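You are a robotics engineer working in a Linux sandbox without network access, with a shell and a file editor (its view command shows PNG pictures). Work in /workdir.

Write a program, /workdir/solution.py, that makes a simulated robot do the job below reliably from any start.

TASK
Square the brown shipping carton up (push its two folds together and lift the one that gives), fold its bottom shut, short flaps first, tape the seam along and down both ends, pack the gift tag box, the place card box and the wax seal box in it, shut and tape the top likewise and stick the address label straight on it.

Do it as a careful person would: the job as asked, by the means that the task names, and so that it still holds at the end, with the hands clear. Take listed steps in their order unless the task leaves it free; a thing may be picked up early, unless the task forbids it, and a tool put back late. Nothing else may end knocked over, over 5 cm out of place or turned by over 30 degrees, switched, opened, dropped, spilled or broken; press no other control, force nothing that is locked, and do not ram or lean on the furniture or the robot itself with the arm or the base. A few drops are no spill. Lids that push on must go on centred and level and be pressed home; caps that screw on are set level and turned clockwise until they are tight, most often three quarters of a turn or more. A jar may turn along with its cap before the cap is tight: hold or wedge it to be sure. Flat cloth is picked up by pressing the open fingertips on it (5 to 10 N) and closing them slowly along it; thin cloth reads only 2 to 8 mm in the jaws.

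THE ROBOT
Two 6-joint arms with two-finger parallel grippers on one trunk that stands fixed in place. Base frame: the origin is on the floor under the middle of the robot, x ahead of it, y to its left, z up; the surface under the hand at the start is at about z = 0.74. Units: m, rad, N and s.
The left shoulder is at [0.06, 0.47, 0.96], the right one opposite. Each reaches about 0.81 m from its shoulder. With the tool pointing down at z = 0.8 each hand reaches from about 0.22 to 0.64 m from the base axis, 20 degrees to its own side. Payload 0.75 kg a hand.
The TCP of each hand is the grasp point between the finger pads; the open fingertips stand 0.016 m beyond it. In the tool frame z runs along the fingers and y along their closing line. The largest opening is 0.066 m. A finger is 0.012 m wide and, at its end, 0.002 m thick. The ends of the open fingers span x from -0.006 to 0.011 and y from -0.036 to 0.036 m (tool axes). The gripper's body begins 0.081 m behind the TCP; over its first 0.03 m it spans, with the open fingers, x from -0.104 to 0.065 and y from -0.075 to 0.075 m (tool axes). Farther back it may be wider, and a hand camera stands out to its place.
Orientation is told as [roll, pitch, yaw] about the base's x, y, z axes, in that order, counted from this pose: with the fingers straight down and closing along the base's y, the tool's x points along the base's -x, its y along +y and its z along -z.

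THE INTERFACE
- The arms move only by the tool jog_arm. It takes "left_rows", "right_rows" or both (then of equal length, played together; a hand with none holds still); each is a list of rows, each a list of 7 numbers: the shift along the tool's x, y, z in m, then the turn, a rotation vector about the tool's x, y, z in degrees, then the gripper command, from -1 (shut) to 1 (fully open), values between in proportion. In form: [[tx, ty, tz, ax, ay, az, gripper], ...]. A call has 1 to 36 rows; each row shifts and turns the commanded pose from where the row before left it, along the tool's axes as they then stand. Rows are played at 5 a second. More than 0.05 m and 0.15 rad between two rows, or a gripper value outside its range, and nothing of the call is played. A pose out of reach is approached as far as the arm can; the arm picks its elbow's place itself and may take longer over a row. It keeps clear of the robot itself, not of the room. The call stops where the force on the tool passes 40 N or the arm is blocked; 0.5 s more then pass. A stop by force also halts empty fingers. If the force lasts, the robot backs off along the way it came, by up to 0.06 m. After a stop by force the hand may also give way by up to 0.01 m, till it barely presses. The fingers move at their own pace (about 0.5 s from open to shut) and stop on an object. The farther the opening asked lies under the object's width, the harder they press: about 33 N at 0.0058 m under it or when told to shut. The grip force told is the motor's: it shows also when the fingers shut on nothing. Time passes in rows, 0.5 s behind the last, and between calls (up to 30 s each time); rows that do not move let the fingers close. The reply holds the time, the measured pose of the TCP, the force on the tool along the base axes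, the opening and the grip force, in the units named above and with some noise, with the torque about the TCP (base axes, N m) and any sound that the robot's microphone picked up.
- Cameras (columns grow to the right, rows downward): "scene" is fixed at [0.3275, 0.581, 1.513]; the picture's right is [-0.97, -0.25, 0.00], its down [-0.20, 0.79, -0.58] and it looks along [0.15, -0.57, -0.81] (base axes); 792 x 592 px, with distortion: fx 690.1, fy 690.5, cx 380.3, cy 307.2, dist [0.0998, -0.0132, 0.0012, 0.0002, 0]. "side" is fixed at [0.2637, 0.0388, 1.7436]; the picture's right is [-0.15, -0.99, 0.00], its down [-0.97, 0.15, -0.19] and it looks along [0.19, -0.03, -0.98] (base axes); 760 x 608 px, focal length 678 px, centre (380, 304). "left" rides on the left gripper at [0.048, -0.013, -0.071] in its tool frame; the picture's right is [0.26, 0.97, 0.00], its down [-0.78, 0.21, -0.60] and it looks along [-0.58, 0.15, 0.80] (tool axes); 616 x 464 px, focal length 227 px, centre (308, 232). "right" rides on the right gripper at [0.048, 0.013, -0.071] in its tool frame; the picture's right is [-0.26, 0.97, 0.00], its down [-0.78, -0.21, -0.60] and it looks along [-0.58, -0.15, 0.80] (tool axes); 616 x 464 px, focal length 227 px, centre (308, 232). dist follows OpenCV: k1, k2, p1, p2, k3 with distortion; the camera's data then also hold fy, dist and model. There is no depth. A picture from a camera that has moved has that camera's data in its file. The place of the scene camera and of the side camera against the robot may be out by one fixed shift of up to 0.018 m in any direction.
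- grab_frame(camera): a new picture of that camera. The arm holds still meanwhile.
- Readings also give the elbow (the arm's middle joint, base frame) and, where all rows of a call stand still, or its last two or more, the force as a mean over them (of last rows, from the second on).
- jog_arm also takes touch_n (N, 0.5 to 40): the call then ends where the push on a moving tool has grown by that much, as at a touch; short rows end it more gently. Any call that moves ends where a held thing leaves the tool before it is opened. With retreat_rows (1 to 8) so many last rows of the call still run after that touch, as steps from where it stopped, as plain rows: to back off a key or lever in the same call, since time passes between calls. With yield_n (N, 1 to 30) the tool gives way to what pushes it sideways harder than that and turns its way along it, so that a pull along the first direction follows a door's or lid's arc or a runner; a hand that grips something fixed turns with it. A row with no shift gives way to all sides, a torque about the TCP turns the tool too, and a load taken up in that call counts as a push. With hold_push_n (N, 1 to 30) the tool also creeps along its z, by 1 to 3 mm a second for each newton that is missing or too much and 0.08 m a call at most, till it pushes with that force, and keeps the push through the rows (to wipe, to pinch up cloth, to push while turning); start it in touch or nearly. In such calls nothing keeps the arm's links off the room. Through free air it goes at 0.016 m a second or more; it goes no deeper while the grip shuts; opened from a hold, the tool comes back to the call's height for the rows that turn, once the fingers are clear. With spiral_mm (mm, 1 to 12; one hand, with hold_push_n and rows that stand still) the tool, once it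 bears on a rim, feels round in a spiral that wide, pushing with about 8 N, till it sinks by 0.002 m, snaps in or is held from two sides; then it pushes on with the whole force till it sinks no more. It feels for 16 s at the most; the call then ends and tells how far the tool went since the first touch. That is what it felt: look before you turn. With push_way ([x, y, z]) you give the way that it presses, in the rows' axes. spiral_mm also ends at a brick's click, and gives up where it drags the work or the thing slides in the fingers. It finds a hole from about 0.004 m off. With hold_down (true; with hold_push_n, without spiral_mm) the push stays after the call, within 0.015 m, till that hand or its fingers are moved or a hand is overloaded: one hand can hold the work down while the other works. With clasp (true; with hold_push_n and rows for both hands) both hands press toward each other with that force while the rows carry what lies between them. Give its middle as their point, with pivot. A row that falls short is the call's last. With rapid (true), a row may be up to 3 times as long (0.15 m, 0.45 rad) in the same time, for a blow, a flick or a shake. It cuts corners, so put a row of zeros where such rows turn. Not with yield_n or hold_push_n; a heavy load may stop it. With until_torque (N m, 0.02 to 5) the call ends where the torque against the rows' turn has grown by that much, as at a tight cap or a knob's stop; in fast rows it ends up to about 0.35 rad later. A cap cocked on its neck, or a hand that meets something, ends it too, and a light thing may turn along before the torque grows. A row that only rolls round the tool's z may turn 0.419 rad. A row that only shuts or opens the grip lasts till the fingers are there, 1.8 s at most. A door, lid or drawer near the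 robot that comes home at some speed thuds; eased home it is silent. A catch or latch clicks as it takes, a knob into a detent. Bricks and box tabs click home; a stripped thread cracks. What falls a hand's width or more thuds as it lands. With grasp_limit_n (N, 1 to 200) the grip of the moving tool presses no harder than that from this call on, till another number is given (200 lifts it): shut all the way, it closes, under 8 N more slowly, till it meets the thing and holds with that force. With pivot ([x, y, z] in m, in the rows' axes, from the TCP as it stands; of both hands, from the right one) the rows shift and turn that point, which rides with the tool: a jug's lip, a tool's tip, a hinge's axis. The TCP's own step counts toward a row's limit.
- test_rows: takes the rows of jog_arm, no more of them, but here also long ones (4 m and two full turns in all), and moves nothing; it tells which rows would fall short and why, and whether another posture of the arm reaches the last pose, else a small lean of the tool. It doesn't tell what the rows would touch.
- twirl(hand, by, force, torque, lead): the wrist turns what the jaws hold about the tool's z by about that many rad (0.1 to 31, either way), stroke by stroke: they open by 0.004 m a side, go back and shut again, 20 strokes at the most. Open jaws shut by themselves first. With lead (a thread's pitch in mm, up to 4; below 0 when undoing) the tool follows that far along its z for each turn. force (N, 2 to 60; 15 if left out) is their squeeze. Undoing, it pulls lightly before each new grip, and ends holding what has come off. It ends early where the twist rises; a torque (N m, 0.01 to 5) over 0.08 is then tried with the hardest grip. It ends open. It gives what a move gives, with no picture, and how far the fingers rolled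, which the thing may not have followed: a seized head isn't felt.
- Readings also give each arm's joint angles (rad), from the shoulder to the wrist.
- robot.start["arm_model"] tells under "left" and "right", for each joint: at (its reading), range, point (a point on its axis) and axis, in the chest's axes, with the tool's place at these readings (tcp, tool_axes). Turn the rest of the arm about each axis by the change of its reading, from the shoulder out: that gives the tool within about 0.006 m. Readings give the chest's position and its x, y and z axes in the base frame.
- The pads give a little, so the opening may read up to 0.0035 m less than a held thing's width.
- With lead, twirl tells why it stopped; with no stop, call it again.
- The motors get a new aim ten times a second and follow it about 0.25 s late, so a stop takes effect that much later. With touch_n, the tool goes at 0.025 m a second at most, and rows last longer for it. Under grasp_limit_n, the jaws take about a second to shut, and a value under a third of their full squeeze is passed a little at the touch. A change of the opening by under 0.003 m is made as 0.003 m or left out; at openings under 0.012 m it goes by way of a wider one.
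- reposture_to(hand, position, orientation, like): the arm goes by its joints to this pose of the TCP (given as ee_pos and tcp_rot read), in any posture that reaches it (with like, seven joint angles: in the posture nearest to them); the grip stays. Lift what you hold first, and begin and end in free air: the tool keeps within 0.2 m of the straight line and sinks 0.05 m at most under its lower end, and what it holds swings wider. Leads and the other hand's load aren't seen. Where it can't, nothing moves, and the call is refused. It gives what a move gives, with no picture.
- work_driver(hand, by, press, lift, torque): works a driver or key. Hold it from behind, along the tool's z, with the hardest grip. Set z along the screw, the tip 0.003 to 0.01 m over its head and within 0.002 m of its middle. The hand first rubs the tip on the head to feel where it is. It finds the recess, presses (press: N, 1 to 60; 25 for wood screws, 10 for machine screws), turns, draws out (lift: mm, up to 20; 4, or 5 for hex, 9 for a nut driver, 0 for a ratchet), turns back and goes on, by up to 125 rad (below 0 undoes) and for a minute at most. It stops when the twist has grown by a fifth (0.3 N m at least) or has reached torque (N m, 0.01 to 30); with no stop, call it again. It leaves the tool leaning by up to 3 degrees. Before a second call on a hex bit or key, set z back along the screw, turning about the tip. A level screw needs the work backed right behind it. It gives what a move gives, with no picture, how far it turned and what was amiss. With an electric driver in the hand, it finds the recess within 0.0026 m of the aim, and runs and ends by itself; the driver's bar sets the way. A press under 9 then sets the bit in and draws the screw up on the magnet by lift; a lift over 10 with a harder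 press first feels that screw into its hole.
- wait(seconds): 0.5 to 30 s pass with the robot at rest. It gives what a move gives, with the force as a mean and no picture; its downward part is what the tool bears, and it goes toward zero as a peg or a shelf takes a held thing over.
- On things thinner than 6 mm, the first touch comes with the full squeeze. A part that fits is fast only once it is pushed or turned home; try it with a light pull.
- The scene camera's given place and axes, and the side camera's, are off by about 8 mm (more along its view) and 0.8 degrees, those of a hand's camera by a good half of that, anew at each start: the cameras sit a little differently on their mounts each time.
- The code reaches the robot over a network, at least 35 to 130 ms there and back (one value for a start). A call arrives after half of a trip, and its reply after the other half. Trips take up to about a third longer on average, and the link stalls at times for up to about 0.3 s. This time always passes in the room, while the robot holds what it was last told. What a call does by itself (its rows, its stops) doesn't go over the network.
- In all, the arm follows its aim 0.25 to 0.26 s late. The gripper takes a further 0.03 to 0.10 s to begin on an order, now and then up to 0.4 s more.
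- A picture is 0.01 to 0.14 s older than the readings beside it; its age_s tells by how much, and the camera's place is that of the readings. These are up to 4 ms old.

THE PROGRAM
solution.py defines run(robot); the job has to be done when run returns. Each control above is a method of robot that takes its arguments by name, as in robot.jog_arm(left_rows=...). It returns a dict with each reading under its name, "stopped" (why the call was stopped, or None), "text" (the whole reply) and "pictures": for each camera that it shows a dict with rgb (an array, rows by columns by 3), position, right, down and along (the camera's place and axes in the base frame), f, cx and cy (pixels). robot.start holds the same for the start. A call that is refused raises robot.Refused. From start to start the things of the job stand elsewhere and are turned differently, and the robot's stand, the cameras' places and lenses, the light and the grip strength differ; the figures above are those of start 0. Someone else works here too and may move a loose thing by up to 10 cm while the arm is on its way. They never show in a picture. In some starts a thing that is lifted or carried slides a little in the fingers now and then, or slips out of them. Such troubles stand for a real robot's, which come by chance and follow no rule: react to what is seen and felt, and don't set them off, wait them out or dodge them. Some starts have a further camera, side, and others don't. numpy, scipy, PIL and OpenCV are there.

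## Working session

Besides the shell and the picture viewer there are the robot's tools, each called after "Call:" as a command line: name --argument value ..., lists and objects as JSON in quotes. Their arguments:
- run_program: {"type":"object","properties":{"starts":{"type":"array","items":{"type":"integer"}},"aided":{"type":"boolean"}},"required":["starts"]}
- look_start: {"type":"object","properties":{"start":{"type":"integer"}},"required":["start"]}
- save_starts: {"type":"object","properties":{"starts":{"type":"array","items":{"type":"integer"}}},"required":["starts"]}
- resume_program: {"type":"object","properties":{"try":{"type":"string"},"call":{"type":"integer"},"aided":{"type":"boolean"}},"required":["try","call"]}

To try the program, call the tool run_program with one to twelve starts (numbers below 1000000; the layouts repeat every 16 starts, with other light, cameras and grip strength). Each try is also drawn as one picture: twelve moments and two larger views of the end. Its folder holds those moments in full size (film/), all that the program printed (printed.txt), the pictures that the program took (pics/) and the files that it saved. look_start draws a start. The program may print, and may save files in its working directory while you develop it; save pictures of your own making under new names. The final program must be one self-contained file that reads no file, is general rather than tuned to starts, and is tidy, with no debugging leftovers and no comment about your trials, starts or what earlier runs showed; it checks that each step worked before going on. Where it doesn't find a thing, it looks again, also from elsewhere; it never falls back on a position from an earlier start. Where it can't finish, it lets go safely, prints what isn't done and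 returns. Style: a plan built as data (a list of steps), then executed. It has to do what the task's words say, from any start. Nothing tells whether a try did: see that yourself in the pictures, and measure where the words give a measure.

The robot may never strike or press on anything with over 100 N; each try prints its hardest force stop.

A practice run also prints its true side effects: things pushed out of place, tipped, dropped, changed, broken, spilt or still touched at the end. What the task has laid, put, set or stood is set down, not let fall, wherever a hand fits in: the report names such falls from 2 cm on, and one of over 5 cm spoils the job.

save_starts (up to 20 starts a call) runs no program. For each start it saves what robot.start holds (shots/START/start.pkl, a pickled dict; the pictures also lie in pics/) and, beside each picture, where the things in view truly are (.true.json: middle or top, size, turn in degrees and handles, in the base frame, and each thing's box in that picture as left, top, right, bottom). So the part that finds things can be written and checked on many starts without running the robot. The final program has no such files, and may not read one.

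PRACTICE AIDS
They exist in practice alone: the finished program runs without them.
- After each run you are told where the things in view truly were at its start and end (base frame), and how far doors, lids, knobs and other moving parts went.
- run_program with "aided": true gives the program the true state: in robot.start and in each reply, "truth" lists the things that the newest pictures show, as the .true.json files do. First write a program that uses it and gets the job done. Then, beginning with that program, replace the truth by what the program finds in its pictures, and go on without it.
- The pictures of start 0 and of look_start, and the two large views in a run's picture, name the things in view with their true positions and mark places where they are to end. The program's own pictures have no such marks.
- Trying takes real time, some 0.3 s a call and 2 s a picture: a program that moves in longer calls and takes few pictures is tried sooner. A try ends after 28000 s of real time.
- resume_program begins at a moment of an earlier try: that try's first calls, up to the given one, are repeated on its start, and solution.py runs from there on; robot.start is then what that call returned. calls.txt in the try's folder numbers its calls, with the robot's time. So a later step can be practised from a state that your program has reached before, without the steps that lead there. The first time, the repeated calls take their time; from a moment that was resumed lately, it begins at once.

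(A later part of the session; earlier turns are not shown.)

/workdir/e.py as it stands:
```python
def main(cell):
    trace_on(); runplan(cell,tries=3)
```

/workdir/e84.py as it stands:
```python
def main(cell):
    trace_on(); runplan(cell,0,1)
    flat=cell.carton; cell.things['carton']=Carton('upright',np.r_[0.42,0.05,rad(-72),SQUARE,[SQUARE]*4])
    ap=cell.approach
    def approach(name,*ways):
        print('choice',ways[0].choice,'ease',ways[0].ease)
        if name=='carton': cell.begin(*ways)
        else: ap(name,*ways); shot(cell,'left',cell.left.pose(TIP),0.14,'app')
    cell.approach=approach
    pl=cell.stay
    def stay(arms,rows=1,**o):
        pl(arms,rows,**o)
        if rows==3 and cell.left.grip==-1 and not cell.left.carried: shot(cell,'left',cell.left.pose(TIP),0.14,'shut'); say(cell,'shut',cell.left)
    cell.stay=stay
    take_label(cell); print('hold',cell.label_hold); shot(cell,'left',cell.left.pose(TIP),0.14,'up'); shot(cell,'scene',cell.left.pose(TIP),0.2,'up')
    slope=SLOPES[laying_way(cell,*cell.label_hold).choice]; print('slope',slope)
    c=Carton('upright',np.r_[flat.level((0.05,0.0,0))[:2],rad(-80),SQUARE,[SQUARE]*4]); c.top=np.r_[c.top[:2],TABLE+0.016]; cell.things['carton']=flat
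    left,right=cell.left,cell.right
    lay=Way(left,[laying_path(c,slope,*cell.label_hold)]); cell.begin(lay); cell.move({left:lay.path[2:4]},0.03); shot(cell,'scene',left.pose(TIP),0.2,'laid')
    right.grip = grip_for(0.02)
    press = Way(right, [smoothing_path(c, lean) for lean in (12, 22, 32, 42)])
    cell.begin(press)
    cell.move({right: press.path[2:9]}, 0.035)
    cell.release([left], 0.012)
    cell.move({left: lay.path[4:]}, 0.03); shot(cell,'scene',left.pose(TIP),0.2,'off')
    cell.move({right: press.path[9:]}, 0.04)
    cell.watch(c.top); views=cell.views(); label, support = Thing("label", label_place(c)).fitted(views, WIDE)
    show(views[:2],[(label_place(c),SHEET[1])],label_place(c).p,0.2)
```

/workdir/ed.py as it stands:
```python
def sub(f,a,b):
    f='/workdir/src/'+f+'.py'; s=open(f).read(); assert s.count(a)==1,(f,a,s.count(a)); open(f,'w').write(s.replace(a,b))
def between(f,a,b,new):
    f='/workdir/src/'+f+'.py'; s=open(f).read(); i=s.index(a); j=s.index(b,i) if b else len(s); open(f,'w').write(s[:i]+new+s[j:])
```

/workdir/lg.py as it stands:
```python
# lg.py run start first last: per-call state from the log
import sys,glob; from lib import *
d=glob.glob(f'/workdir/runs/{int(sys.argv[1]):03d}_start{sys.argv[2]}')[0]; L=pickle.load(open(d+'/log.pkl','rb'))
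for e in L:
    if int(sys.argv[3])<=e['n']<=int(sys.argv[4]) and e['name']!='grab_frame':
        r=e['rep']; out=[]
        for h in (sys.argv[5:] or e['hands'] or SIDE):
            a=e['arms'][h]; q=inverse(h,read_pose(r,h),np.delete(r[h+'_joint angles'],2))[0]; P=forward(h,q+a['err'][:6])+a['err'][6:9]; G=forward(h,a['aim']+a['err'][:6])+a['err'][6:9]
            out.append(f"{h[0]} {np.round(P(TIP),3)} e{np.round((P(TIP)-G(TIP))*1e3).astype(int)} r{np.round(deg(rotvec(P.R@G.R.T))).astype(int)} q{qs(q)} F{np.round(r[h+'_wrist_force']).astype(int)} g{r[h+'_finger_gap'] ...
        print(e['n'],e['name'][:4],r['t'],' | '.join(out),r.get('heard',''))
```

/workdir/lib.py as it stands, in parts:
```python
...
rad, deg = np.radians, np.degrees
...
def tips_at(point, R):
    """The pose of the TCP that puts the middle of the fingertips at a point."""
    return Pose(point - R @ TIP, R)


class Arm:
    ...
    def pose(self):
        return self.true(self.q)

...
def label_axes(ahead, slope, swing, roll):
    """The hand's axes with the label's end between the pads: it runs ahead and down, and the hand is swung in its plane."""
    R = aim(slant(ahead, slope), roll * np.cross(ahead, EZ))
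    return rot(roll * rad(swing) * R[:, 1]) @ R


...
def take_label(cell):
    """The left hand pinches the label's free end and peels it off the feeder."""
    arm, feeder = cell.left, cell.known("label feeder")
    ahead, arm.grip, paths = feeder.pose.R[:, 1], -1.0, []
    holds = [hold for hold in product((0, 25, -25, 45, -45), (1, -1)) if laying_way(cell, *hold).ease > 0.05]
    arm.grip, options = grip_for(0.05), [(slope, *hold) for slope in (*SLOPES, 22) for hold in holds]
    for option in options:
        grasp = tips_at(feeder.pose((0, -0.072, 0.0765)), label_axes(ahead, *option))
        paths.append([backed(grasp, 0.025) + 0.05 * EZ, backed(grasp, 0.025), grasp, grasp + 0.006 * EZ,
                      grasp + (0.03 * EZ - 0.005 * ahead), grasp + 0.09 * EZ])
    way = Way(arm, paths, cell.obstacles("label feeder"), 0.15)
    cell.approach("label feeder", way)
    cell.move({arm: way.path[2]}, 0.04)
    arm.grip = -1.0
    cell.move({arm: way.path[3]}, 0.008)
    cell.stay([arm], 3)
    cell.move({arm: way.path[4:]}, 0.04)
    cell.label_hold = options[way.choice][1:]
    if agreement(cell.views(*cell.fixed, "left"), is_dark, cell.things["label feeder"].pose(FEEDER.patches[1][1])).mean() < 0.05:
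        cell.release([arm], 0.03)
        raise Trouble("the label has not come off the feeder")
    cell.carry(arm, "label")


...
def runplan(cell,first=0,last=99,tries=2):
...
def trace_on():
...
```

Call:
run_program --starts '[4,12,8]' --aided true

```text
start 4: the program ran to its end; ended at 42 s after 32 calls; force stops 0; side effects: none; picture: runs/084_start4/film.png
truly, at the start (base frame, m): gift tag box middle [0.369, -0.226, 0.764], turned -39.0 degrees; brown shipping carton inside top [0.372, 0.148, 0.818], turned -94.0 degrees; place card box middle [0.475, -0.326, 0.763], turned -39.0 degrees; wax seal box middle [0.371, -0.338, 0.766], turned -39.0 degrees; address label middle [0.302, 0.427, 0.815], turned -94.0 degrees; brown shipping carton right bottom flap middle [0.32, -0.029, 0.744], turned to -0.0 degrees (shut 90.0, open 0.0); brown shipping carton back bottom flap middle [0.318, 0.001, 0.751], turned to 0.0 degrees (shut 90.0, open 0.0); brown shipping carton right wall middle [0.4, -0.035, 0.744], turned to 2.0 degrees (shut 90.0, open 0.0); brown shipping carton back wall middle [0.402, -0.004, 0.751], turned to 178.0 degrees (shut 90.0, open 0.0); brown shipping carton left bottom flap middle [0.334, 0.181, 0.748], turned to 0.0 degrees (shut 90.0, open 0.0); brown shipping carton left wall middle [0.414, 0.175, 0.748], turned to 2.0 degrees (shut 90.0, open 0.0); brown shipping carton front bottom flap middle [0.328, 0.151, 0.742], turned to 0.0 degrees (shut 90.0, open 0.0); brown shipping carton right top flap middle [0.48, -0.04, 0.744], turned to -0.0 degrees (shut 90.0, open 0.0); brown shipping carton back top flap middle [0.486, -0.01, 0.751], turned to 0.0 degrees (shut 90.0, open 0.0); brown shipping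 carton left top flap middle [0.494, 0.17, 0.748], turned to 0.0 degrees (shut 90.0, open 0.0); brown shipping carton front top flap middle [0.496, 0.14, 0.742], turned to 0.0 degrees (shut 90.0, open 0.0)
truly, at the end (base frame, m): brown shipping carton middle [0.412, 0.145, 0.742], turned -94.0 degrees; gift tag box middle [0.369, -0.226, 0.764], turned -39.0 degrees; brown shipping carton inside top [0.372, 0.148, 0.818], turned -94.0 degrees; place card box middle [0.475, -0.326, 0.763], turned -39.0 degrees; wax seal box middle [0.371, -0.338, 0.766], turned -39.0 degrees; address label middle [0.302, 0.427, 0.815], turned -94.0 degrees; label feeder middle [0.347, 0.424, 0.777], turned -94.0 degrees; red tape gun middle [0.517, 0.451, 0.769], turned -86.0 degrees; order board middle [0.408, -0.297, 0.744], turned -39.0 degrees; brown shipping carton right bottom flap middle [0.32, -0.029, 0.744], turned to -0.0 degrees (shut 90.0, open 0.0)
truly, parts that move: brown shipping carton right bottom flap turns from 90 (shut) to 0 (open) degrees: -0 at the start, -0 to -0 on the way, -0 at the end; brown shipping carton back bottom flap turns from 90 (shut) to 0 (open) degrees: 0 at the start, 0 to 0 on the way, 0 at the end; brown shipping carton right wall turns from 90 (shut) to 0 (open) degrees: 2 at the start, 2 to 2 on the way, 2 at the end; brown shipping carton back wall turns from 90 (shut) to 0 (open) degrees: 178 at the start, 178 to 178 on the way, 178 at the end; brown shipping carton left bottom flap turns from 90 (shut) to 0 (open) degrees: 0 at the start, 0 to 0 on the way, 0 at the end; brown shipping carton left wall turns from 90 (shut) to 0 (open) degrees: 2 at the start, 2 to 2 on the way, 2 at the end; brown shipping carton front bottom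 flap turns from 90 (shut) to 0 (open) degrees: 0 at the start, 0 to 0 on the way, 0 at the end; brown shipping carton right top flap turns from 90 (shut) to 0 (open) degrees: -0 at the start, -0 to -0 on the way, -0 at the end

start 12: the program ran to its end; ended at 44 s after 32 calls; force stops 0; side effects: none; picture: runs/084_start12/film.png
truly, at the start (base frame, m): gift tag box middle [0.469, -0.354, 0.764], turned -155.0 degrees; brown shipping carton inside top [0.384, 0.118, 0.818], turned -83.0 degrees; place card box middle [0.333, -0.407, 0.763], turned -155.0 degrees; wax seal box middle [0.367, -0.308, 0.766], turned -155.0 degrees; address label middle [0.3, 0.39, 0.815], turned -108.0 degrees; brown shipping carton left bottom flap middle [0.34, 0.144, 0.748], turned to 0.0 degrees (shut 90.0, open 0.0); brown shipping carton front bottom flap middle [0.34, 0.113, 0.742], turned to 0.0 degrees (shut 90.0, open 0.0); brown shipping carton back bottom flap middle [0.357, -0.036, 0.751], turned to 0.0 degrees (shut 90.0, open 0.0); brown shipping carton right bottom flap middle [0.365, -0.065, 0.744], turned to -0.0 degrees (shut 90.0, open 0.0); brown shipping carton left wall middle [0.419, 0.153, 0.748], turned to 2.0 degrees (shut 90.0, open 0.0); brown shipping carton back wall middle [0.441, -0.026, 0.751], turned to 178.0 degrees (shut 90.0, open 0.0); brown shipping carton right wall middle [0.444, -0.056, 0.744], turned to 2.0 degrees (shut 90.0, open 0.0); brown shipping carton left top flap middle [0.499, 0.163, 0.748], turned to 0.0 degrees (shut 90.0, open 0.0); label feeder middle [0.343, 0.376, 0.777], turned -108.0 degrees; brown shipping carton front top flap middle [0.506, 0.133, 0.742], turned to 0.0 degrees (shut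 90.0, open 0.0); brown shipping carton right top flap middle [0.524, -0.046, 0.744], turned to -0.0 degrees (shut 90.0, open 0.0)
truly, at the end (base frame, m): brown shipping carton middle [0.423, 0.123, 0.742], turned -83.0 degrees; gift tag box middle [0.469, -0.354, 0.764], turned -155.0 degrees; brown shipping carton inside top [0.384, 0.118, 0.818], turned -83.0 degrees; place card box middle [0.333, -0.407, 0.763], turned -155.0 degrees; wax seal box middle [0.367, -0.308, 0.766], turned -155.0 degrees; address label middle [0.3, 0.39, 0.815], turned -108.0 degrees; label feeder middle [0.343, 0.376, 0.777], turned -108.0 degrees; red tape gun middle [0.519, 0.416, 0.769], turned -86.0 degrees; brown shipping carton left bottom flap middle [0.34, 0.144, 0.748], turned to 0.0 degrees (shut 90.0, open 0.0); brown shipping carton left wall middle [0.419, 0.153, 0.748], turned to 2.0 degrees (shut 90.0, open 0.0); order board middle [0.388, -0.359, 0.744], turned -155.0 degrees; brown shipping carton front bottom flap middle [0.34, 0.113, 0.742], turned to 0.0 degrees (shut 90.0, open 0.0); brown shipping carton left top flap middle [0.499, 0.163, 0.748], turned to 0.0 degrees (shut 90.0, open 0.0); brown shipping carton front top flap middle [0.506, 0.133, 0.742], turned to 0.0 degrees (shut 90.0, open 0.0); brown shipping carton right bottom flap middle [0.365, -0.065, 0.744], turned to -0.0 degrees (shut 90.0, open 0.0); brown shipping carton back bottom flap middle [0.357, -0.036, 0.751], turned to 0.0 degrees (shut 90.0, open 0.0)
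truly, parts that move: brown shipping carton left bottom flap turns from 90 (shut) to 0 (open) degrees: 0 at the start, 0 to 0 on the way, 0 at the end; brown shipping carton front bottom flap turns from 90 (shut) to 0 (open) degrees: 0 at the start, 0 to 0 on the way, 0 at the end; brown shipping carton back bottom flap turns from 90 (shut) to 0 (open) degrees: 0 at the start, 0 to 0 on the way, 0 at the end; brown shipping carton right bottom flap turns from 90 (shut) to 0 (open) degrees: -0 at the start, -0 to -0 on the way, -0 at the end; brown shipping carton left wall turns from 90 (shut) to 0 (open) degrees: 2 at the start, 2 to 2 on the way, 2 at the end; brown shipping carton back wall turns from 90 (shut) to 0 (open) degrees: 178 at the start, 178 to 178 on the way, 178 at the end; brown shipping carton right wall turns from 90 (shut) to 0 (open) degrees: 2 at the start, 2 to 2 on the way, 2 at the end; brown shipping carton left top flap turns from 90 (shut) to 0 (open) degrees: 0 at the start, 0 to 0 on the way, 0 at the end

start 8: the program ran to its end; ended at 43 s after 32 calls; force stops 0; side effects: none; picture: runs/084_start8/film.png
truly, at the start (base frame, m): gift tag box middle [0.448, -0.432, 0.764], turned -111.0 degrees; brown shipping carton inside top [0.383, -0.049, 0.818], turned -82.0 degrees; place card box middle [0.387, -0.563, 0.763], turned -111.0 degrees; wax seal box middle [0.343, -0.469, 0.766], turned -111.0 degrees; address label middle [0.301, 0.236, 0.815], turned -111.0 degrees; brown shipping carton left bottom flap middle [0.339, -0.024, 0.748], turned to 0.0 degrees (shut 90.0, open 0.0); brown shipping carton left wall middle [0.418, -0.013, 0.748], turned to 2.0 degrees (shut 90.0, open 0.0); brown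 shipping carton front bottom flap middle [0.339, -0.055, 0.742], turned to 0.0 degrees (shut 90.0, open 0.0); brown shipping carton back bottom flap middle [0.36, -0.203, 0.751], turned to 0.0 degrees (shut 90.0, open 0.0); brown shipping carton left top flap middle [0.497, -0.002, 0.748], turned to 0.0 degrees (shut 90.0, open 0.0); brown shipping carton back wall middle [0.443, -0.192, 0.751], turned to 178.0 degrees (shut 90.0, open 0.0); brown shipping carton front top flap middle [0.505, -0.032, 0.742], turned to 0.0 degrees (shut 90.0, open 0.0); label feeder middle [0.343, 0.22, 0.777], turned -111.0 degrees; order board middle [0.393, -0.491, 0.744], turned -111.0 degrees; brown shipping carton back top flap middle [0.526, -0.18, 0.751], turned to 0.0 degrees (shut 90.0, open 0.0); red tape gun middle [0.516, 0.278, 0.769], turned -88.0 degrees
truly, at the end (base frame, m): brown shipping carton middle [0.422, -0.043, 0.742], turned -82.0 degrees; gift tag box middle [0.448, -0.432, 0.764], turned -111.0 degrees; brown shipping carton inside top [0.383, -0.049, 0.818], turned -82.0 degrees; place card box middle [0.387, -0.563, 0.763], turned -111.0 degrees; wax seal box middle [0.343, -0.469, 0.766], turned -111.0 degrees; address label middle [0.301, 0.236, 0.815], turned -111.0 degrees; label feeder middle [0.343, 0.22, 0.777], turned -111.0 degrees; red tape gun middle [0.516, 0.278, 0.769], turned -88.0 degrees; brown shipping carton left bottom flap middle [0.339, -0.024, 0.748], turned to 0.0 degrees (shut 90.0, open 0.0); brown shipping carton left wall middle [0.418, -0.013, 0.748], turned to 2.0 degrees (shut 90.0, open 0.0); brown shipping carton front bottom flap middle [0.339, -0.055, 0.742], turned to 0.0 degrees (shut 90.0, open 0.0); order board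 middle [0.393, -0.491, 0.744], turned -111.0 degrees; brown shipping carton right bottom flap middle [0.368, -0.232, 0.744], turned to -0.0 degrees (shut 90.0, open 0.0); brown shipping carton back bottom flap middle [0.36, -0.203, 0.751], turned to 0.0 degrees (shut 90.0, open 0.0); brown shipping carton left top flap middle [0.497, -0.002, 0.748], turned to 0.0 degrees (shut 90.0, open 0.0); brown shipping carton back wall middle [0.443, -0.192, 0.751], turned to 178.0 degrees (shut 90.0, open 0.0)
truly, parts that move: brown shipping carton left bottom flap turns from 90 (shut) to 0 (open) degrees: 0 at the start, 0 to 0 on the way, 0 at the end; brown shipping carton left wall turns from 90 (shut) to 0 (open) degrees: 2 at the start, 2 to 2 on the way, 2 at the end; brown shipping carton front bottom flap turns from 90 (shut) to 0 (open) degrees: 0 at the start, 0 to 0 on the way, 0 at the end; brown shipping carton back bottom flap turns from 90 (shut) to 0 (open) degrees: 0 at the start, 0 to 0 on the way, 0 at the end; brown shipping carton left top flap turns from 90 (shut) to 0 (open) degrees: 0 at the start, 0 to 0 on the way, 0 at the end; brown shipping carton back wall turns from 90 (shut) to 0 (open) degrees: 178 at the start, 178 to 178 on the way, 178 at the end; brown shipping carton front top flap turns from 90 (shut) to 0 (open) degrees: 0 at the start, 0 to 0 on the way, 0 at the end; brown shipping carton back top flap turns from 90 (shut) to 0 (open) degrees: 0 at the start, 0 to 0 on the way, 0 at the end
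```

```bash
cd /workdir; tail -n 12 runs/084_start*/out.txt | cut -c1-200
```

```text
==> runs/084_start12/out.txt <==
  File "solution.py", line 529, in play
    reply = self.call("jog_arm", **rows, **options)
  File "solution.py", line 508, in call
    self.reply = getattr(self.robot, control)(**arguments)
                 ~~~~~~~~~~~~~~~~~~~~~~~~~~~~^^^^^^^^^^^^^
  File "solution.py", line 2215, in f
    LOG.append(dict(n=NCALL[0],name=name,state=state(s.rig) if s.rig else None,kw={k:v for k,v in kw.items() if not k.endswith('_rows')},hands=[k[:-5] for k in kw if k.endswith('_rows')],
                                               ~~~~~^^^^^^^
  File "solution.py", line 2238, in state
    return pickle.loads(pickle.dumps(dict(n=NCALL[0],truth=TRUTH,arms={h:plain(a.__dict__) for h,a in rig.arms.items()},rig=plain({k:v for k,v in rig.__dict__.items() if k not in('robot','reply','arms
                        ~~~~~~~~~~~~^^^^^^^^^^^^^^^^^^^^^^^^^^^^^^^^^^^^^^^^^^^^^^^^^^^^^^^^^^^^^^^^^^^^^^^^^^^^^^^^^^^^^^^^^^^^^^^^^^^^^^^^^^^^^^^^^^^^^^^^^^^^^^^^^^^^^^^^^^^^^^^^^^^^^^^^^^^^^^^^^^^^
AttributeError: Can't get local object 'main.<locals>.approach'

==> runs/084_start4/out.txt <==
  File "solution.py", line 529, in play
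    reply = self.call("jog_arm", **rows, **options)
  File "solution.py", line 508, in call
    self.reply = getattr(self.robot, control)(**arguments)
                 ~~~~~~~~~~~~~~~~~~~~~~~~~~~~^^^^^^^^^^^^^
  File "solution.py", line 2215, in f
    LOG.append(dict(n=NCALL[0],name=name,state=state(s.rig) if s.rig else None,kw={k:v for k,v in kw.items() if not k.endswith('_rows')},hands=[k[:-5] for k in kw if k.endswith('_rows')],
                                               ~~~~~^^^^^^^
  File "solution.py", line 2238, in state
    return pickle.loads(pickle.dumps(dict(n=NCALL[0],truth=TRUTH,arms={h:plain(a.__dict__) for h,a in rig.arms.items()},rig=plain({k:v for k,v in rig.__dict__.items() if k not in('robot','reply','arms
                        ~~~~~~~~~~~~^^^^^^^^^^^^^^^^^^^^^^^^^^^^^^^^^^^^^^^^^^^^^^^^^^^^^^^^^^^^^^^^^^^^^^^^^^^^^^^^^^^^^^^^^^^^^^^^^^^^^^^^^^^^^^^^^^^^^^^^^^^^^^^^^^^^^^^^^^^^^^^^^^^^^^^^^^^^^^^^^^^^
AttributeError: Can't get local object 'main.<locals>.approach'

==> runs/084_start8/out.txt <==
  File "solution.py", line 529, in play
    reply = self.call("jog_arm", **rows, **options)
  File "solution.py", line 508, in call
    self.reply = getattr(self.robot, control)(**arguments)
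                 ~~~~~~~~~~~~~~~~~~~~~~~~~~~~^^^^^^^^^^^^^
  File "solution.py", line 2215, in f
    LOG.append(dict(n=NCALL[0],name=name,state=state(s.rig) if s.rig else None,kw={k:v for k,v in kw.items() if not k.endswith('_rows')},hands=[k[:-5] for k in kw if k.endswith('_rows')],
                                               ~~~~~^^^^^^^
  File "solution.py", line 2238, in state
    return pickle.loads(pickle.dumps(dict(n=NCALL[0],truth=TRUTH,arms={h:plain(a.__dict__) for h,a in rig.arms.items()},rig=plain({k:v for k,v in rig.__dict__.items() if k not in('robot','reply','arms
                        ~~~~~~~~~~~~^^^^^^^^^^^^^^^^^^^^^^^^^^^^^^^^^^^^^^^^^^^^^^^^^^^^^^^^^^^^^^^^^^^^^^^^^^^^^^^^^^^^^^^^^^^^^^^^^^^^^^^^^^^^^^^^^^^^^^^^^^^^^^^^^^^^^^^^^^^^^^^^^^^^^^^^^^^^^^^^^^^^
AttributeError: Can't get local object 'main.<locals>.approach'
```

```bash
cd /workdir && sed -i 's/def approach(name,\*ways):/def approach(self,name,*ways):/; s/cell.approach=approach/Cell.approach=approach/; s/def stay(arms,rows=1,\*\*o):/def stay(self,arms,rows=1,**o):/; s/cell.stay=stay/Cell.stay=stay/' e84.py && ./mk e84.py
```

```text
(no output)
```

Call:
run_program --starts '[4,12]' --aided true

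```text
start 4: the program ran to its end; ended at 99 s after 71 calls; force stops 0; side effects: none; picture: runs/085_start4/film.png
truly, at the start (base frame, m): gift tag box middle [0.369, -0.226, 0.764], turned -39.0 degrees; brown shipping carton inside top [0.372, 0.148, 0.818], turned -94.0 degrees; place card box middle [0.475, -0.326, 0.763], turned -39.0 degrees; wax seal box middle [0.371, -0.338, 0.766], turned -39.0 degrees; address label middle [0.302, 0.427, 0.815], turned -94.0 degrees; brown shipping carton right bottom flap middle [0.32, -0.029, 0.744], turned to -0.0 degrees (shut 90.0, open 0.0); brown shipping carton back bottom flap middle [0.318, 0.001, 0.751], turned to 0.0 degrees (shut 90.0, open 0.0); brown shipping carton right wall middle [0.4, -0.035, 0.744], turned to 2.0 degrees (shut 90.0, open 0.0); brown shipping carton back wall middle [0.402, -0.004, 0.751], turned to 178.0 degrees (shut 90.0, open 0.0); brown shipping carton left bottom flap middle [0.334, 0.181, 0.748], turned to 0.0 degrees (shut 90.0, open 0.0); brown shipping carton left wall middle [0.414, 0.175, 0.748], turned to 2.0 degrees (shut 90.0, open 0.0); brown shipping carton front bottom flap middle [0.328, 0.151, 0.742], turned to 0.0 degrees (shut 90.0, open 0.0); brown shipping carton right top flap middle [0.48, -0.04, 0.744], turned to -0.0 degrees (shut 90.0, open 0.0); brown shipping carton back top flap middle [0.486, -0.01, 0.751], turned to 0.0 degrees (shut 90.0, open 0.0); brown shipping carton left top flap middle [0.494, 0.17, 0.748], turned to 0.0 degrees (shut 90.0, open 0.0); brown shipping carton front top flap middle [0.496, 0.14, 0.742], turned to 0.0 degrees (shut 90.0, open 0.0)
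truly, at the end (base frame, m): gift tag box middle [0.369, -0.226, 0.764], turned -39.0 degrees; brown shipping carton inside top [0.37, 0.153, 0.818], turned -93.0 degrees; place card box middle [0.475, -0.326, 0.763], turned -39.0 degrees; wax seal box middle [0.371, -0.338, 0.766], turned -39.0 degrees; address label middle [0.366, 0.101, 0.753], turned -170.0 degrees; brown shipping carton right bottom flap middle [0.319, -0.024, 0.744], turned to -0.0 degrees (shut 90.0, open 0.0); brown shipping carton back bottom flap middle [0.317, 0.006, 0.751], turned to 0.2 degrees (shut 90.0, open 0.0); label feeder middle [0.347, 0.424, 0.777], turned -94.0 degrees; brown shipping carton left bottom flap middle [0.332, 0.186, 0.748], turned to 0.0 degrees (shut 90.0, open 0.0); brown shipping carton right wall middle [0.399, -0.029, 0.744], turned to 2.0 degrees (shut 90.0, open 0.0); brown shipping carton front bottom flap middle [0.326, 0.156, 0.742], turned to 0.0 degrees (shut 90.0, open 0.0); brown shipping carton back wall middle [0.401, 0.001, 0.751], turned to 178.0 degrees (shut 90.0, open 0.0); brown shipping carton left wall middle [0.412, 0.181, 0.748], turned to 2.0 degrees (shut 90.0, open 0.0); order board middle [0.408, -0.297, 0.744], turned -39.0 degrees; brown shipping carton right top flap middle [0.479, -0.034, 0.744], turned to -0.0 degrees (shut 90.0, open 0.0); brown shipping carton back top flap middle [0.484, -0.004, 0.751], turned to 0.0 degrees (shut 90.0, open 0.0)
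truly, parts that move: brown shipping carton right bottom flap turns from 90 (shut) to 0 (open) degrees: -0 at the start, -0 to -0 on the way, -0 at the end; brown shipping carton back bottom flap turns from 90 (shut) to 0 (open) degrees: 0 at the start, 0 to 0.2 on the way, 0.2 at the end; brown shipping carton right wall turns from 90 (shut) to 0 (open) degrees: 2 at the start, 2 to 2 on the way, 2 at the end; brown shipping carton back wall turns from 90 (shut) to 0 (open) degrees: 178 at the start, 178 to 178 on the way, 178 at the end; brown shipping carton left bottom flap turns from 90 (shut) to 0 (open) degrees: 0 at the start, 0 to 0 on the way, 0 at the end; brown shipping carton left wall turns from 90 (shut) to 0 (open) degrees: 2 at the start, 2 to 2 on the way, 2 at the end; brown shipping carton front bottom flap turns from 90 (shut) to 0 (open) degrees: 0 at the start, 0 to 0 on the way, 0 at the end; brown shipping carton right top flap turns from 90 (shut) to 0 (open) degrees: -0 at the start, -0 to -0 on the way, -0 at the end

start 12: the program ran to its end; ended at 94 s after 68 calls; force stops 0; side effects: none; picture: runs/085_start12/film.png
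truly, at the start (base frame, m): gift tag box middle [0.469, -0.354, 0.764], turned -155.0 degrees; brown shipping carton inside top [0.384, 0.118, 0.818], turned -83.0 degrees; place card box middle [0.333, -0.407, 0.763], turned -155.0 degrees; wax seal box middle [0.367, -0.308, 0.766], turned -155.0 degrees; address label middle [0.3, 0.39, 0.815], turned -108.0 degrees; brown shipping carton left bottom flap middle [0.34, 0.144, 0.748], turned to 0.0 degrees (shut 90.0, open 0.0); brown shipping carton front bottom flap middle [0.34, 0.113, 0.742], turned to 0.0 degrees (shut 90.0, open 0.0); brown shipping carton back bottom flap middle [0.357, -0.036, 0.751], turned to 0.0 degrees (shut 90.0, open 0.0); brown shipping carton right bottom flap middle [0.365, -0.065, 0.744], turned to -0.0 degrees (shut 90.0, open 0.0); brown shipping carton left wall middle [0.419, 0.153, 0.748], turned to 2.0 degrees (shut 90.0, open 0.0); brown shipping carton back wall middle [0.441, -0.026, 0.751], turned to 178.0 degrees (shut 90.0, open 0.0); brown shipping carton right wall middle [0.444, -0.056, 0.744], turned to 2.0 degrees (shut 90.0, open 0.0); brown shipping carton left top flap middle [0.499, 0.163, 0.748], turned to 0.0 degrees (shut 90.0, open 0.0); label feeder middle [0.343, 0.376, 0.777], turned -108.0 degrees; brown shipping carton front top flap middle [0.506, 0.133, 0.742], turned to 0.0 degrees (shut 90.0, open 0.0); brown shipping carton right top flap middle [0.524, -0.046, 0.744], turned to -0.0 degrees (shut 90.0, open 0.0)
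truly, at the end (base frame, m): brown shipping carton middle [0.42, 0.131, 0.742], turned -83.0 degrees; gift tag box middle [0.469, -0.354, 0.764], turned -155.0 degrees; brown shipping carton inside top [0.381, 0.126, 0.818], turned -83.0 degrees; place card box middle [0.333, -0.407, 0.763], turned -155.0 degrees; wax seal box middle [0.367, -0.308, 0.766], turned -155.0 degrees; address label middle [0.391, 0.066, 0.753], turned -170.0 degrees; label feeder middle [0.343, 0.376, 0.777], turned -108.0 degrees; brown shipping carton right bottom flap middle [0.363, -0.058, 0.744], turned to -0.0 degrees (shut 90.0, open 0.0); brown shipping carton back bottom flap middle [0.355, -0.029, 0.751], turned to 0.1 degrees (shut 90.0, open 0.0); brown shipping carton left bottom flap middle [0.337, 0.15, 0.748], turned to 0.0 degrees (shut 90.0, open 0.0); brown shipping carton front bottom flap middle [0.337, 0.12, 0.742], turned to 0.0 degrees (shut 90.0, open 0.0); brown shipping carton right wall middle [0.442, -0.048, 0.744], turned to 2.0 degrees (shut 90.0, open 0.0); brown shipping carton left wall middle [0.416, 0.16, 0.748], turned to 2.0 degrees (shut 90.0, open 0.0); brown shipping carton back wall middle [0.439, -0.018, 0.751], turned to 178.0 degrees (shut 90.0, open 0.0); brown shipping carton left top flap middle [0.495, 0.17, 0.748], turned to 0.0 degrees (shut 90.0, open 0.0); order board middle [0.388, -0.359, 0.744], turned -155.0 degrees
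truly, parts that move: brown shipping carton left bottom flap turns from 90 (shut) to 0 (open) degrees: 0 at the start, 0 to 0 on the way, 0 at the end; brown shipping carton front bottom flap turns from 90 (shut) to 0 (open) degrees: 0 at the start, 0 to 0 on the way, 0 at the end; brown shipping carton back bottom flap turns from 90 (shut) to 0 (open) degrees: 0 at the start, 0 to 0.1 on the way, 0.1 at the end; brown shipping carton right bottom flap turns from 90 (shut) to 0 (open) degrees: -0 at the start, -0 to -0 on the way, -0 at the end; brown shipping carton left wall turns from 90 (shut) to 0 (open) degrees: 2 at the start, 2 to 2 on the way, 2 at the end; brown shipping carton back wall turns from 90 (shut) to 0 (open) degrees: 178 at the start, 178 to 178 on the way, 178 at the end; brown shipping carton right wall turns from 90 (shut) to 0 (open) degrees: 2 at the start, 2 to 2 on the way, 2 at the end; brown shipping carton left top flap turns from 90 (shut) to 0 (open) degrees: 0 at the start, 0 to 0 on the way, 0 at the end
```

```bash
cd /workdir; grep -hv "^\[.*spot" runs/085_start*/out.txt | cut -c1-200; python3 -c "
import cv2,numpy as np
a=[cv2.imread(f'runs/085_start{s}/shots.png') for s in (4,12)]
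cv2.imwrite('v.png',cv2.resize(np.vstack(a),None,fx=0.8,fy=0.8,interpolation=cv2.INTER_AREA))"
```

```text
--- 0 set the cameras and the arms against the mat [call 0 t=0.0]
--- 1 find the things [call 26 t=34.1]
--- end [call 31 t=36.7]
choice 36 ease 0.11303978153165517
[43 t=54.6] shut l tip[0.269 0.395 0.831] e[ 3.1 -3.5  8.7] r[-1.2 -2.4  0. ] F[ 3.9 -2.8 14.1] gap0.0005
hold (45, 1)
slope 27
[67]   label [-0.  2. -3.] 0.0 0.95
--- 0 set the cameras and the arms against the mat [call 0 t=0.0]
--- 1 find the things [call 26 t=29.6]
--- end [call 31 t=32.0]
choice 47 ease 0.07046369010537351
[45 t=51.9] shut l tip[0.283 0.436 0.82 ] e[ 1.1 -1.7 -0.2] r[ 0.6 -0.4 -0.1] F[ 2.5 -0.1 -1.8] gap0.0003
hold (45, -1)
slope 27
[71]   label [  0. -12.  -3.] 0.0 0.86
```

View /workdir/v.png

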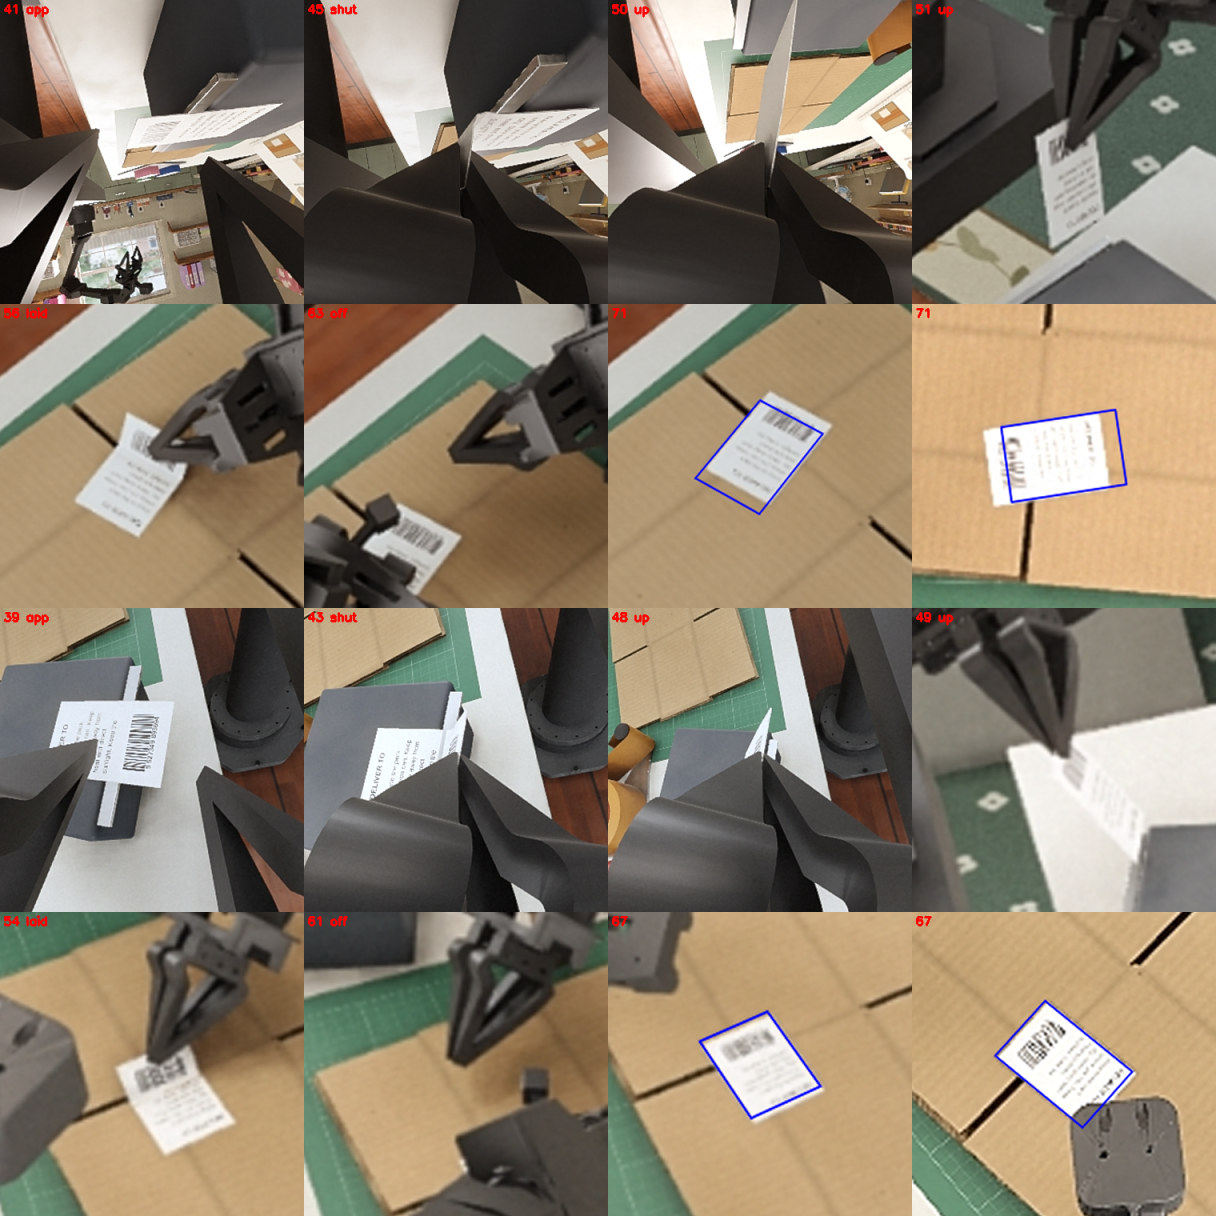

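```bash
cd /workdir && python3 lg.py 85 12 32 46 left; python3 lg.py 85 4 32 46 left
```

```text
32 jog_ 47.3 l [0.263 0.417 0.882] e[ 0  0 -1] r[0 0 0] q[-30  -1 146  49  71  -1] F[ 1 -1  3] g50.0 
33 jog_ 48.3 l [0.264 0.418 0.833] e[1 1 0] r[0 0 0] q[-30  10 147  53  63 -11] F[0 2 4] g50.0 
34 jog_ 49.1 l [0.262 0.416 0.832] e[-1 -1 -1] r[0 0 0] q[-30  11 147  54  63 -12] F[2 2 4] g50.0 
40 jog_ 52.0 l [0.265 0.397 0.816] e[-1 -1 -1] r[0 0 0] q[-26  14 149  60  59 -16] F[2 3 4] g50.0 
41 jog_ 53.4 l [0.269 0.395 0.831] e[ 3 -3  9] r[-1 -2  0] q[-26  11 149  60  61 -16] F[ 3 -2 16] g0.5 
42 jog_ 54.6 l [0.269 0.395 0.831] e[ 3 -4  9] r[-1 -2  0] q[-26  11 149  60  61 -16] F[ 4 -3 14] g0.5 
44 jog_ 57.8 l [0.265 0.398 0.908] e[-1 -1  1] r[0 0 0] q[-26  -8 146  51  73   6] F[ 1  0 -7] g0.3 
32 jog_ 41.9 l [0.456 0.574 1.028] e[ 2  0 -2] r[0 0 0] q[ -9 -21 136 -69   9   5] F[ 1 -1  4] g50.2 
33 repo 43.0 l [0.476 0.519 1.047] e[ 22 -55  17] r[ -6  -7 -14] q[ -9 -21 137 -69  -8   6] F[2 0 0] g50.2 
34 jog_ 45.7 l [0.274 0.456 0.88 ] e[-1 -1  0] r[0 0 0] q[ -38   -4  148 -134  -68    9] F[1 1 3] g50.2 
35 jog_ 46.7 l [0.273 0.457 0.832] e[-2  0  2] r[0 0 0] q[ -38    7  149 -129  -60   -3] F[2 2 4] g50.2 
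36 jog_ 47.4 l [0.276 0.457 0.829] e[ 0  0 -2] r[0 0 0] q[ -38    8  149 -128  -59   -4] F[1 2 4] g50.2 
42 jog_ 49.4 l [0.283 0.437 0.812] e[ 1 -1 -2] r[0 0 1] q[ -32   12  150 -122  -54   -7] F[2 2 3] g50.2 
43 jog_ 50.7 l [0.283 0.436 0.82 ] e[ 1 -2  0] r[1 0 0] q[ -32    9  150 -123  -55   -6] F[ 2  1 -3] g0.3 
44 jog_ 51.9 l [0.283 0.436 0.82 ] e[ 1 -2  0] r[1 0 0] q[ -32    9  151 -123  -55   -6] F[ 2  0 -2] g0.3 
46 jog_ 55.0 l [0.284 0.438 0.905] e[3 0 1] r[0 0 0] q[ -32  -10  146 -132  -70   16] F[ 0  0 -7] g0.3 
```

```bash
cd /workdir && cat > ed3.py <<'E'
from ed import *
sub('m_label','''    for option in options:
        grasp = tips_at(feeder.pose((0, -0.072, 0.0765)), label_axes(ahead, *option))
''','''    for slope, swing, roll in options:
        grasp = tips_at(feeder.pose((0, -0.072, 0.0765 + 0.006 * np.sin(rad(abs(swing))))), label_axes(ahead, slope, swing, roll))
''')
E
python3 ed3.py && ./mk e.py && OMP_NUM_THREADS=1 python3 dry.py | tr '|' '\n' | grep "^#\|stick\|FAIL\|=.*\[" | cut -c1-150 | tr '\n' ' ' | sed 's/#/\n#/g' | sed 's/2:lift_fold[^ ]* *//' | cut -c1-330; cp -r src bak/src_086
```

```text
#0 t=635 p=176 cpu=19 16:stick_labe(0.42,0.08,-65)+L(25, 1)lay1  
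#1 t=713 p=192 cpu=20 12:pack q3r=41[ approach:1739]   13:fold_short(0.46,0.08,-95)+slide q3r=41[ approach:1396]   16:stick_labe(0.47,0.04,-75)+L(0, 1)lay0  
#2 t=649 p=176 cpu=19 3:bend_squar(0.48,0.07,-85)+slide    16:stick_labe(0.43,0.07,-70)+L(0, 1)lay0  
#3 t=638 p=176 cpu=19 16:stick_labe(0.44,0.07,-70)+L(-25, -1)lay0  
#4 t=639 p=176 cpu=19 16:stick_labe(0.42,0.05,-70)+L(25, 1)lay1  
#5 t=643 p=176 cpu=19 16:stick_labe(0.43,0.07,-70)+L(0, -1)lay0  
#6 t=632 p=176 cpu=20 15:tape_seam(0.43,0.01,-80)+d0.59a28k1.1 H(0.015, 0)q3=77r13+P0:0.29+P0:0.28 guncart=4[ move:1676]   16:stick_labe(0.43,0.01,-80)+L(25, 1)lay1  
#7 t=648 p=176 cpu=19 16:stick_labe(0.43,0.08,-65)+L(0, 1)lay0  
#8 t=641 p=176 cpu=21 16:stick_labe(0.41,-0.02,-85)+L(25, 1)lay1  
#9 t=650 p=184 cpu=20 16:stick_labe(0.42,-0.02,-85)+L(25, 1)lay1  
#10 t=643 p=176 cpu=19 body=3[ move:1497]   16:stick_labe(0.43,0.01,-80)+L(0, -1)lay0  
#11 t=664 p=184 cpu=18 16:stick_labe(0.43,0.05,-70)+L(25, 1)lay1  
#12 t=643 p=176 cpu=18 16:stick_labe(0.43,0.08,-65)+L(45, 1)lay3  
#13 t=629 p=176 cpu=19 16:stick_labe(0.43,0.02,-75)+L(0, 1)lay0  
#14 t=645 p=176 cpu=18 3:bend_squar(0.47,-0.02,-95)+slide    15:tape_seam(0.43,-0.02,-85)+d0.61a32k1.6 H(0.035, 0)q3=75r11+P0:0.28+P0:0.28 -askew=-16[ gl:2011]   16:stick_labe(0.43,-0.02,-85)+L(25, -1)lay1  
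#15 t=653 p=184 cpu=18 16:stick_labe(0.42,-0.02,-85)+L(0, 1)lay0  
```

```bash
cd /workdir && cat > e_ns.py <<'E'
def main(cell):
    cell.fixed.pop('side',None)
    trace_on(); runplan(cell,tries=3)
E
./mk e_ns.py
```

```text
(no output)
```

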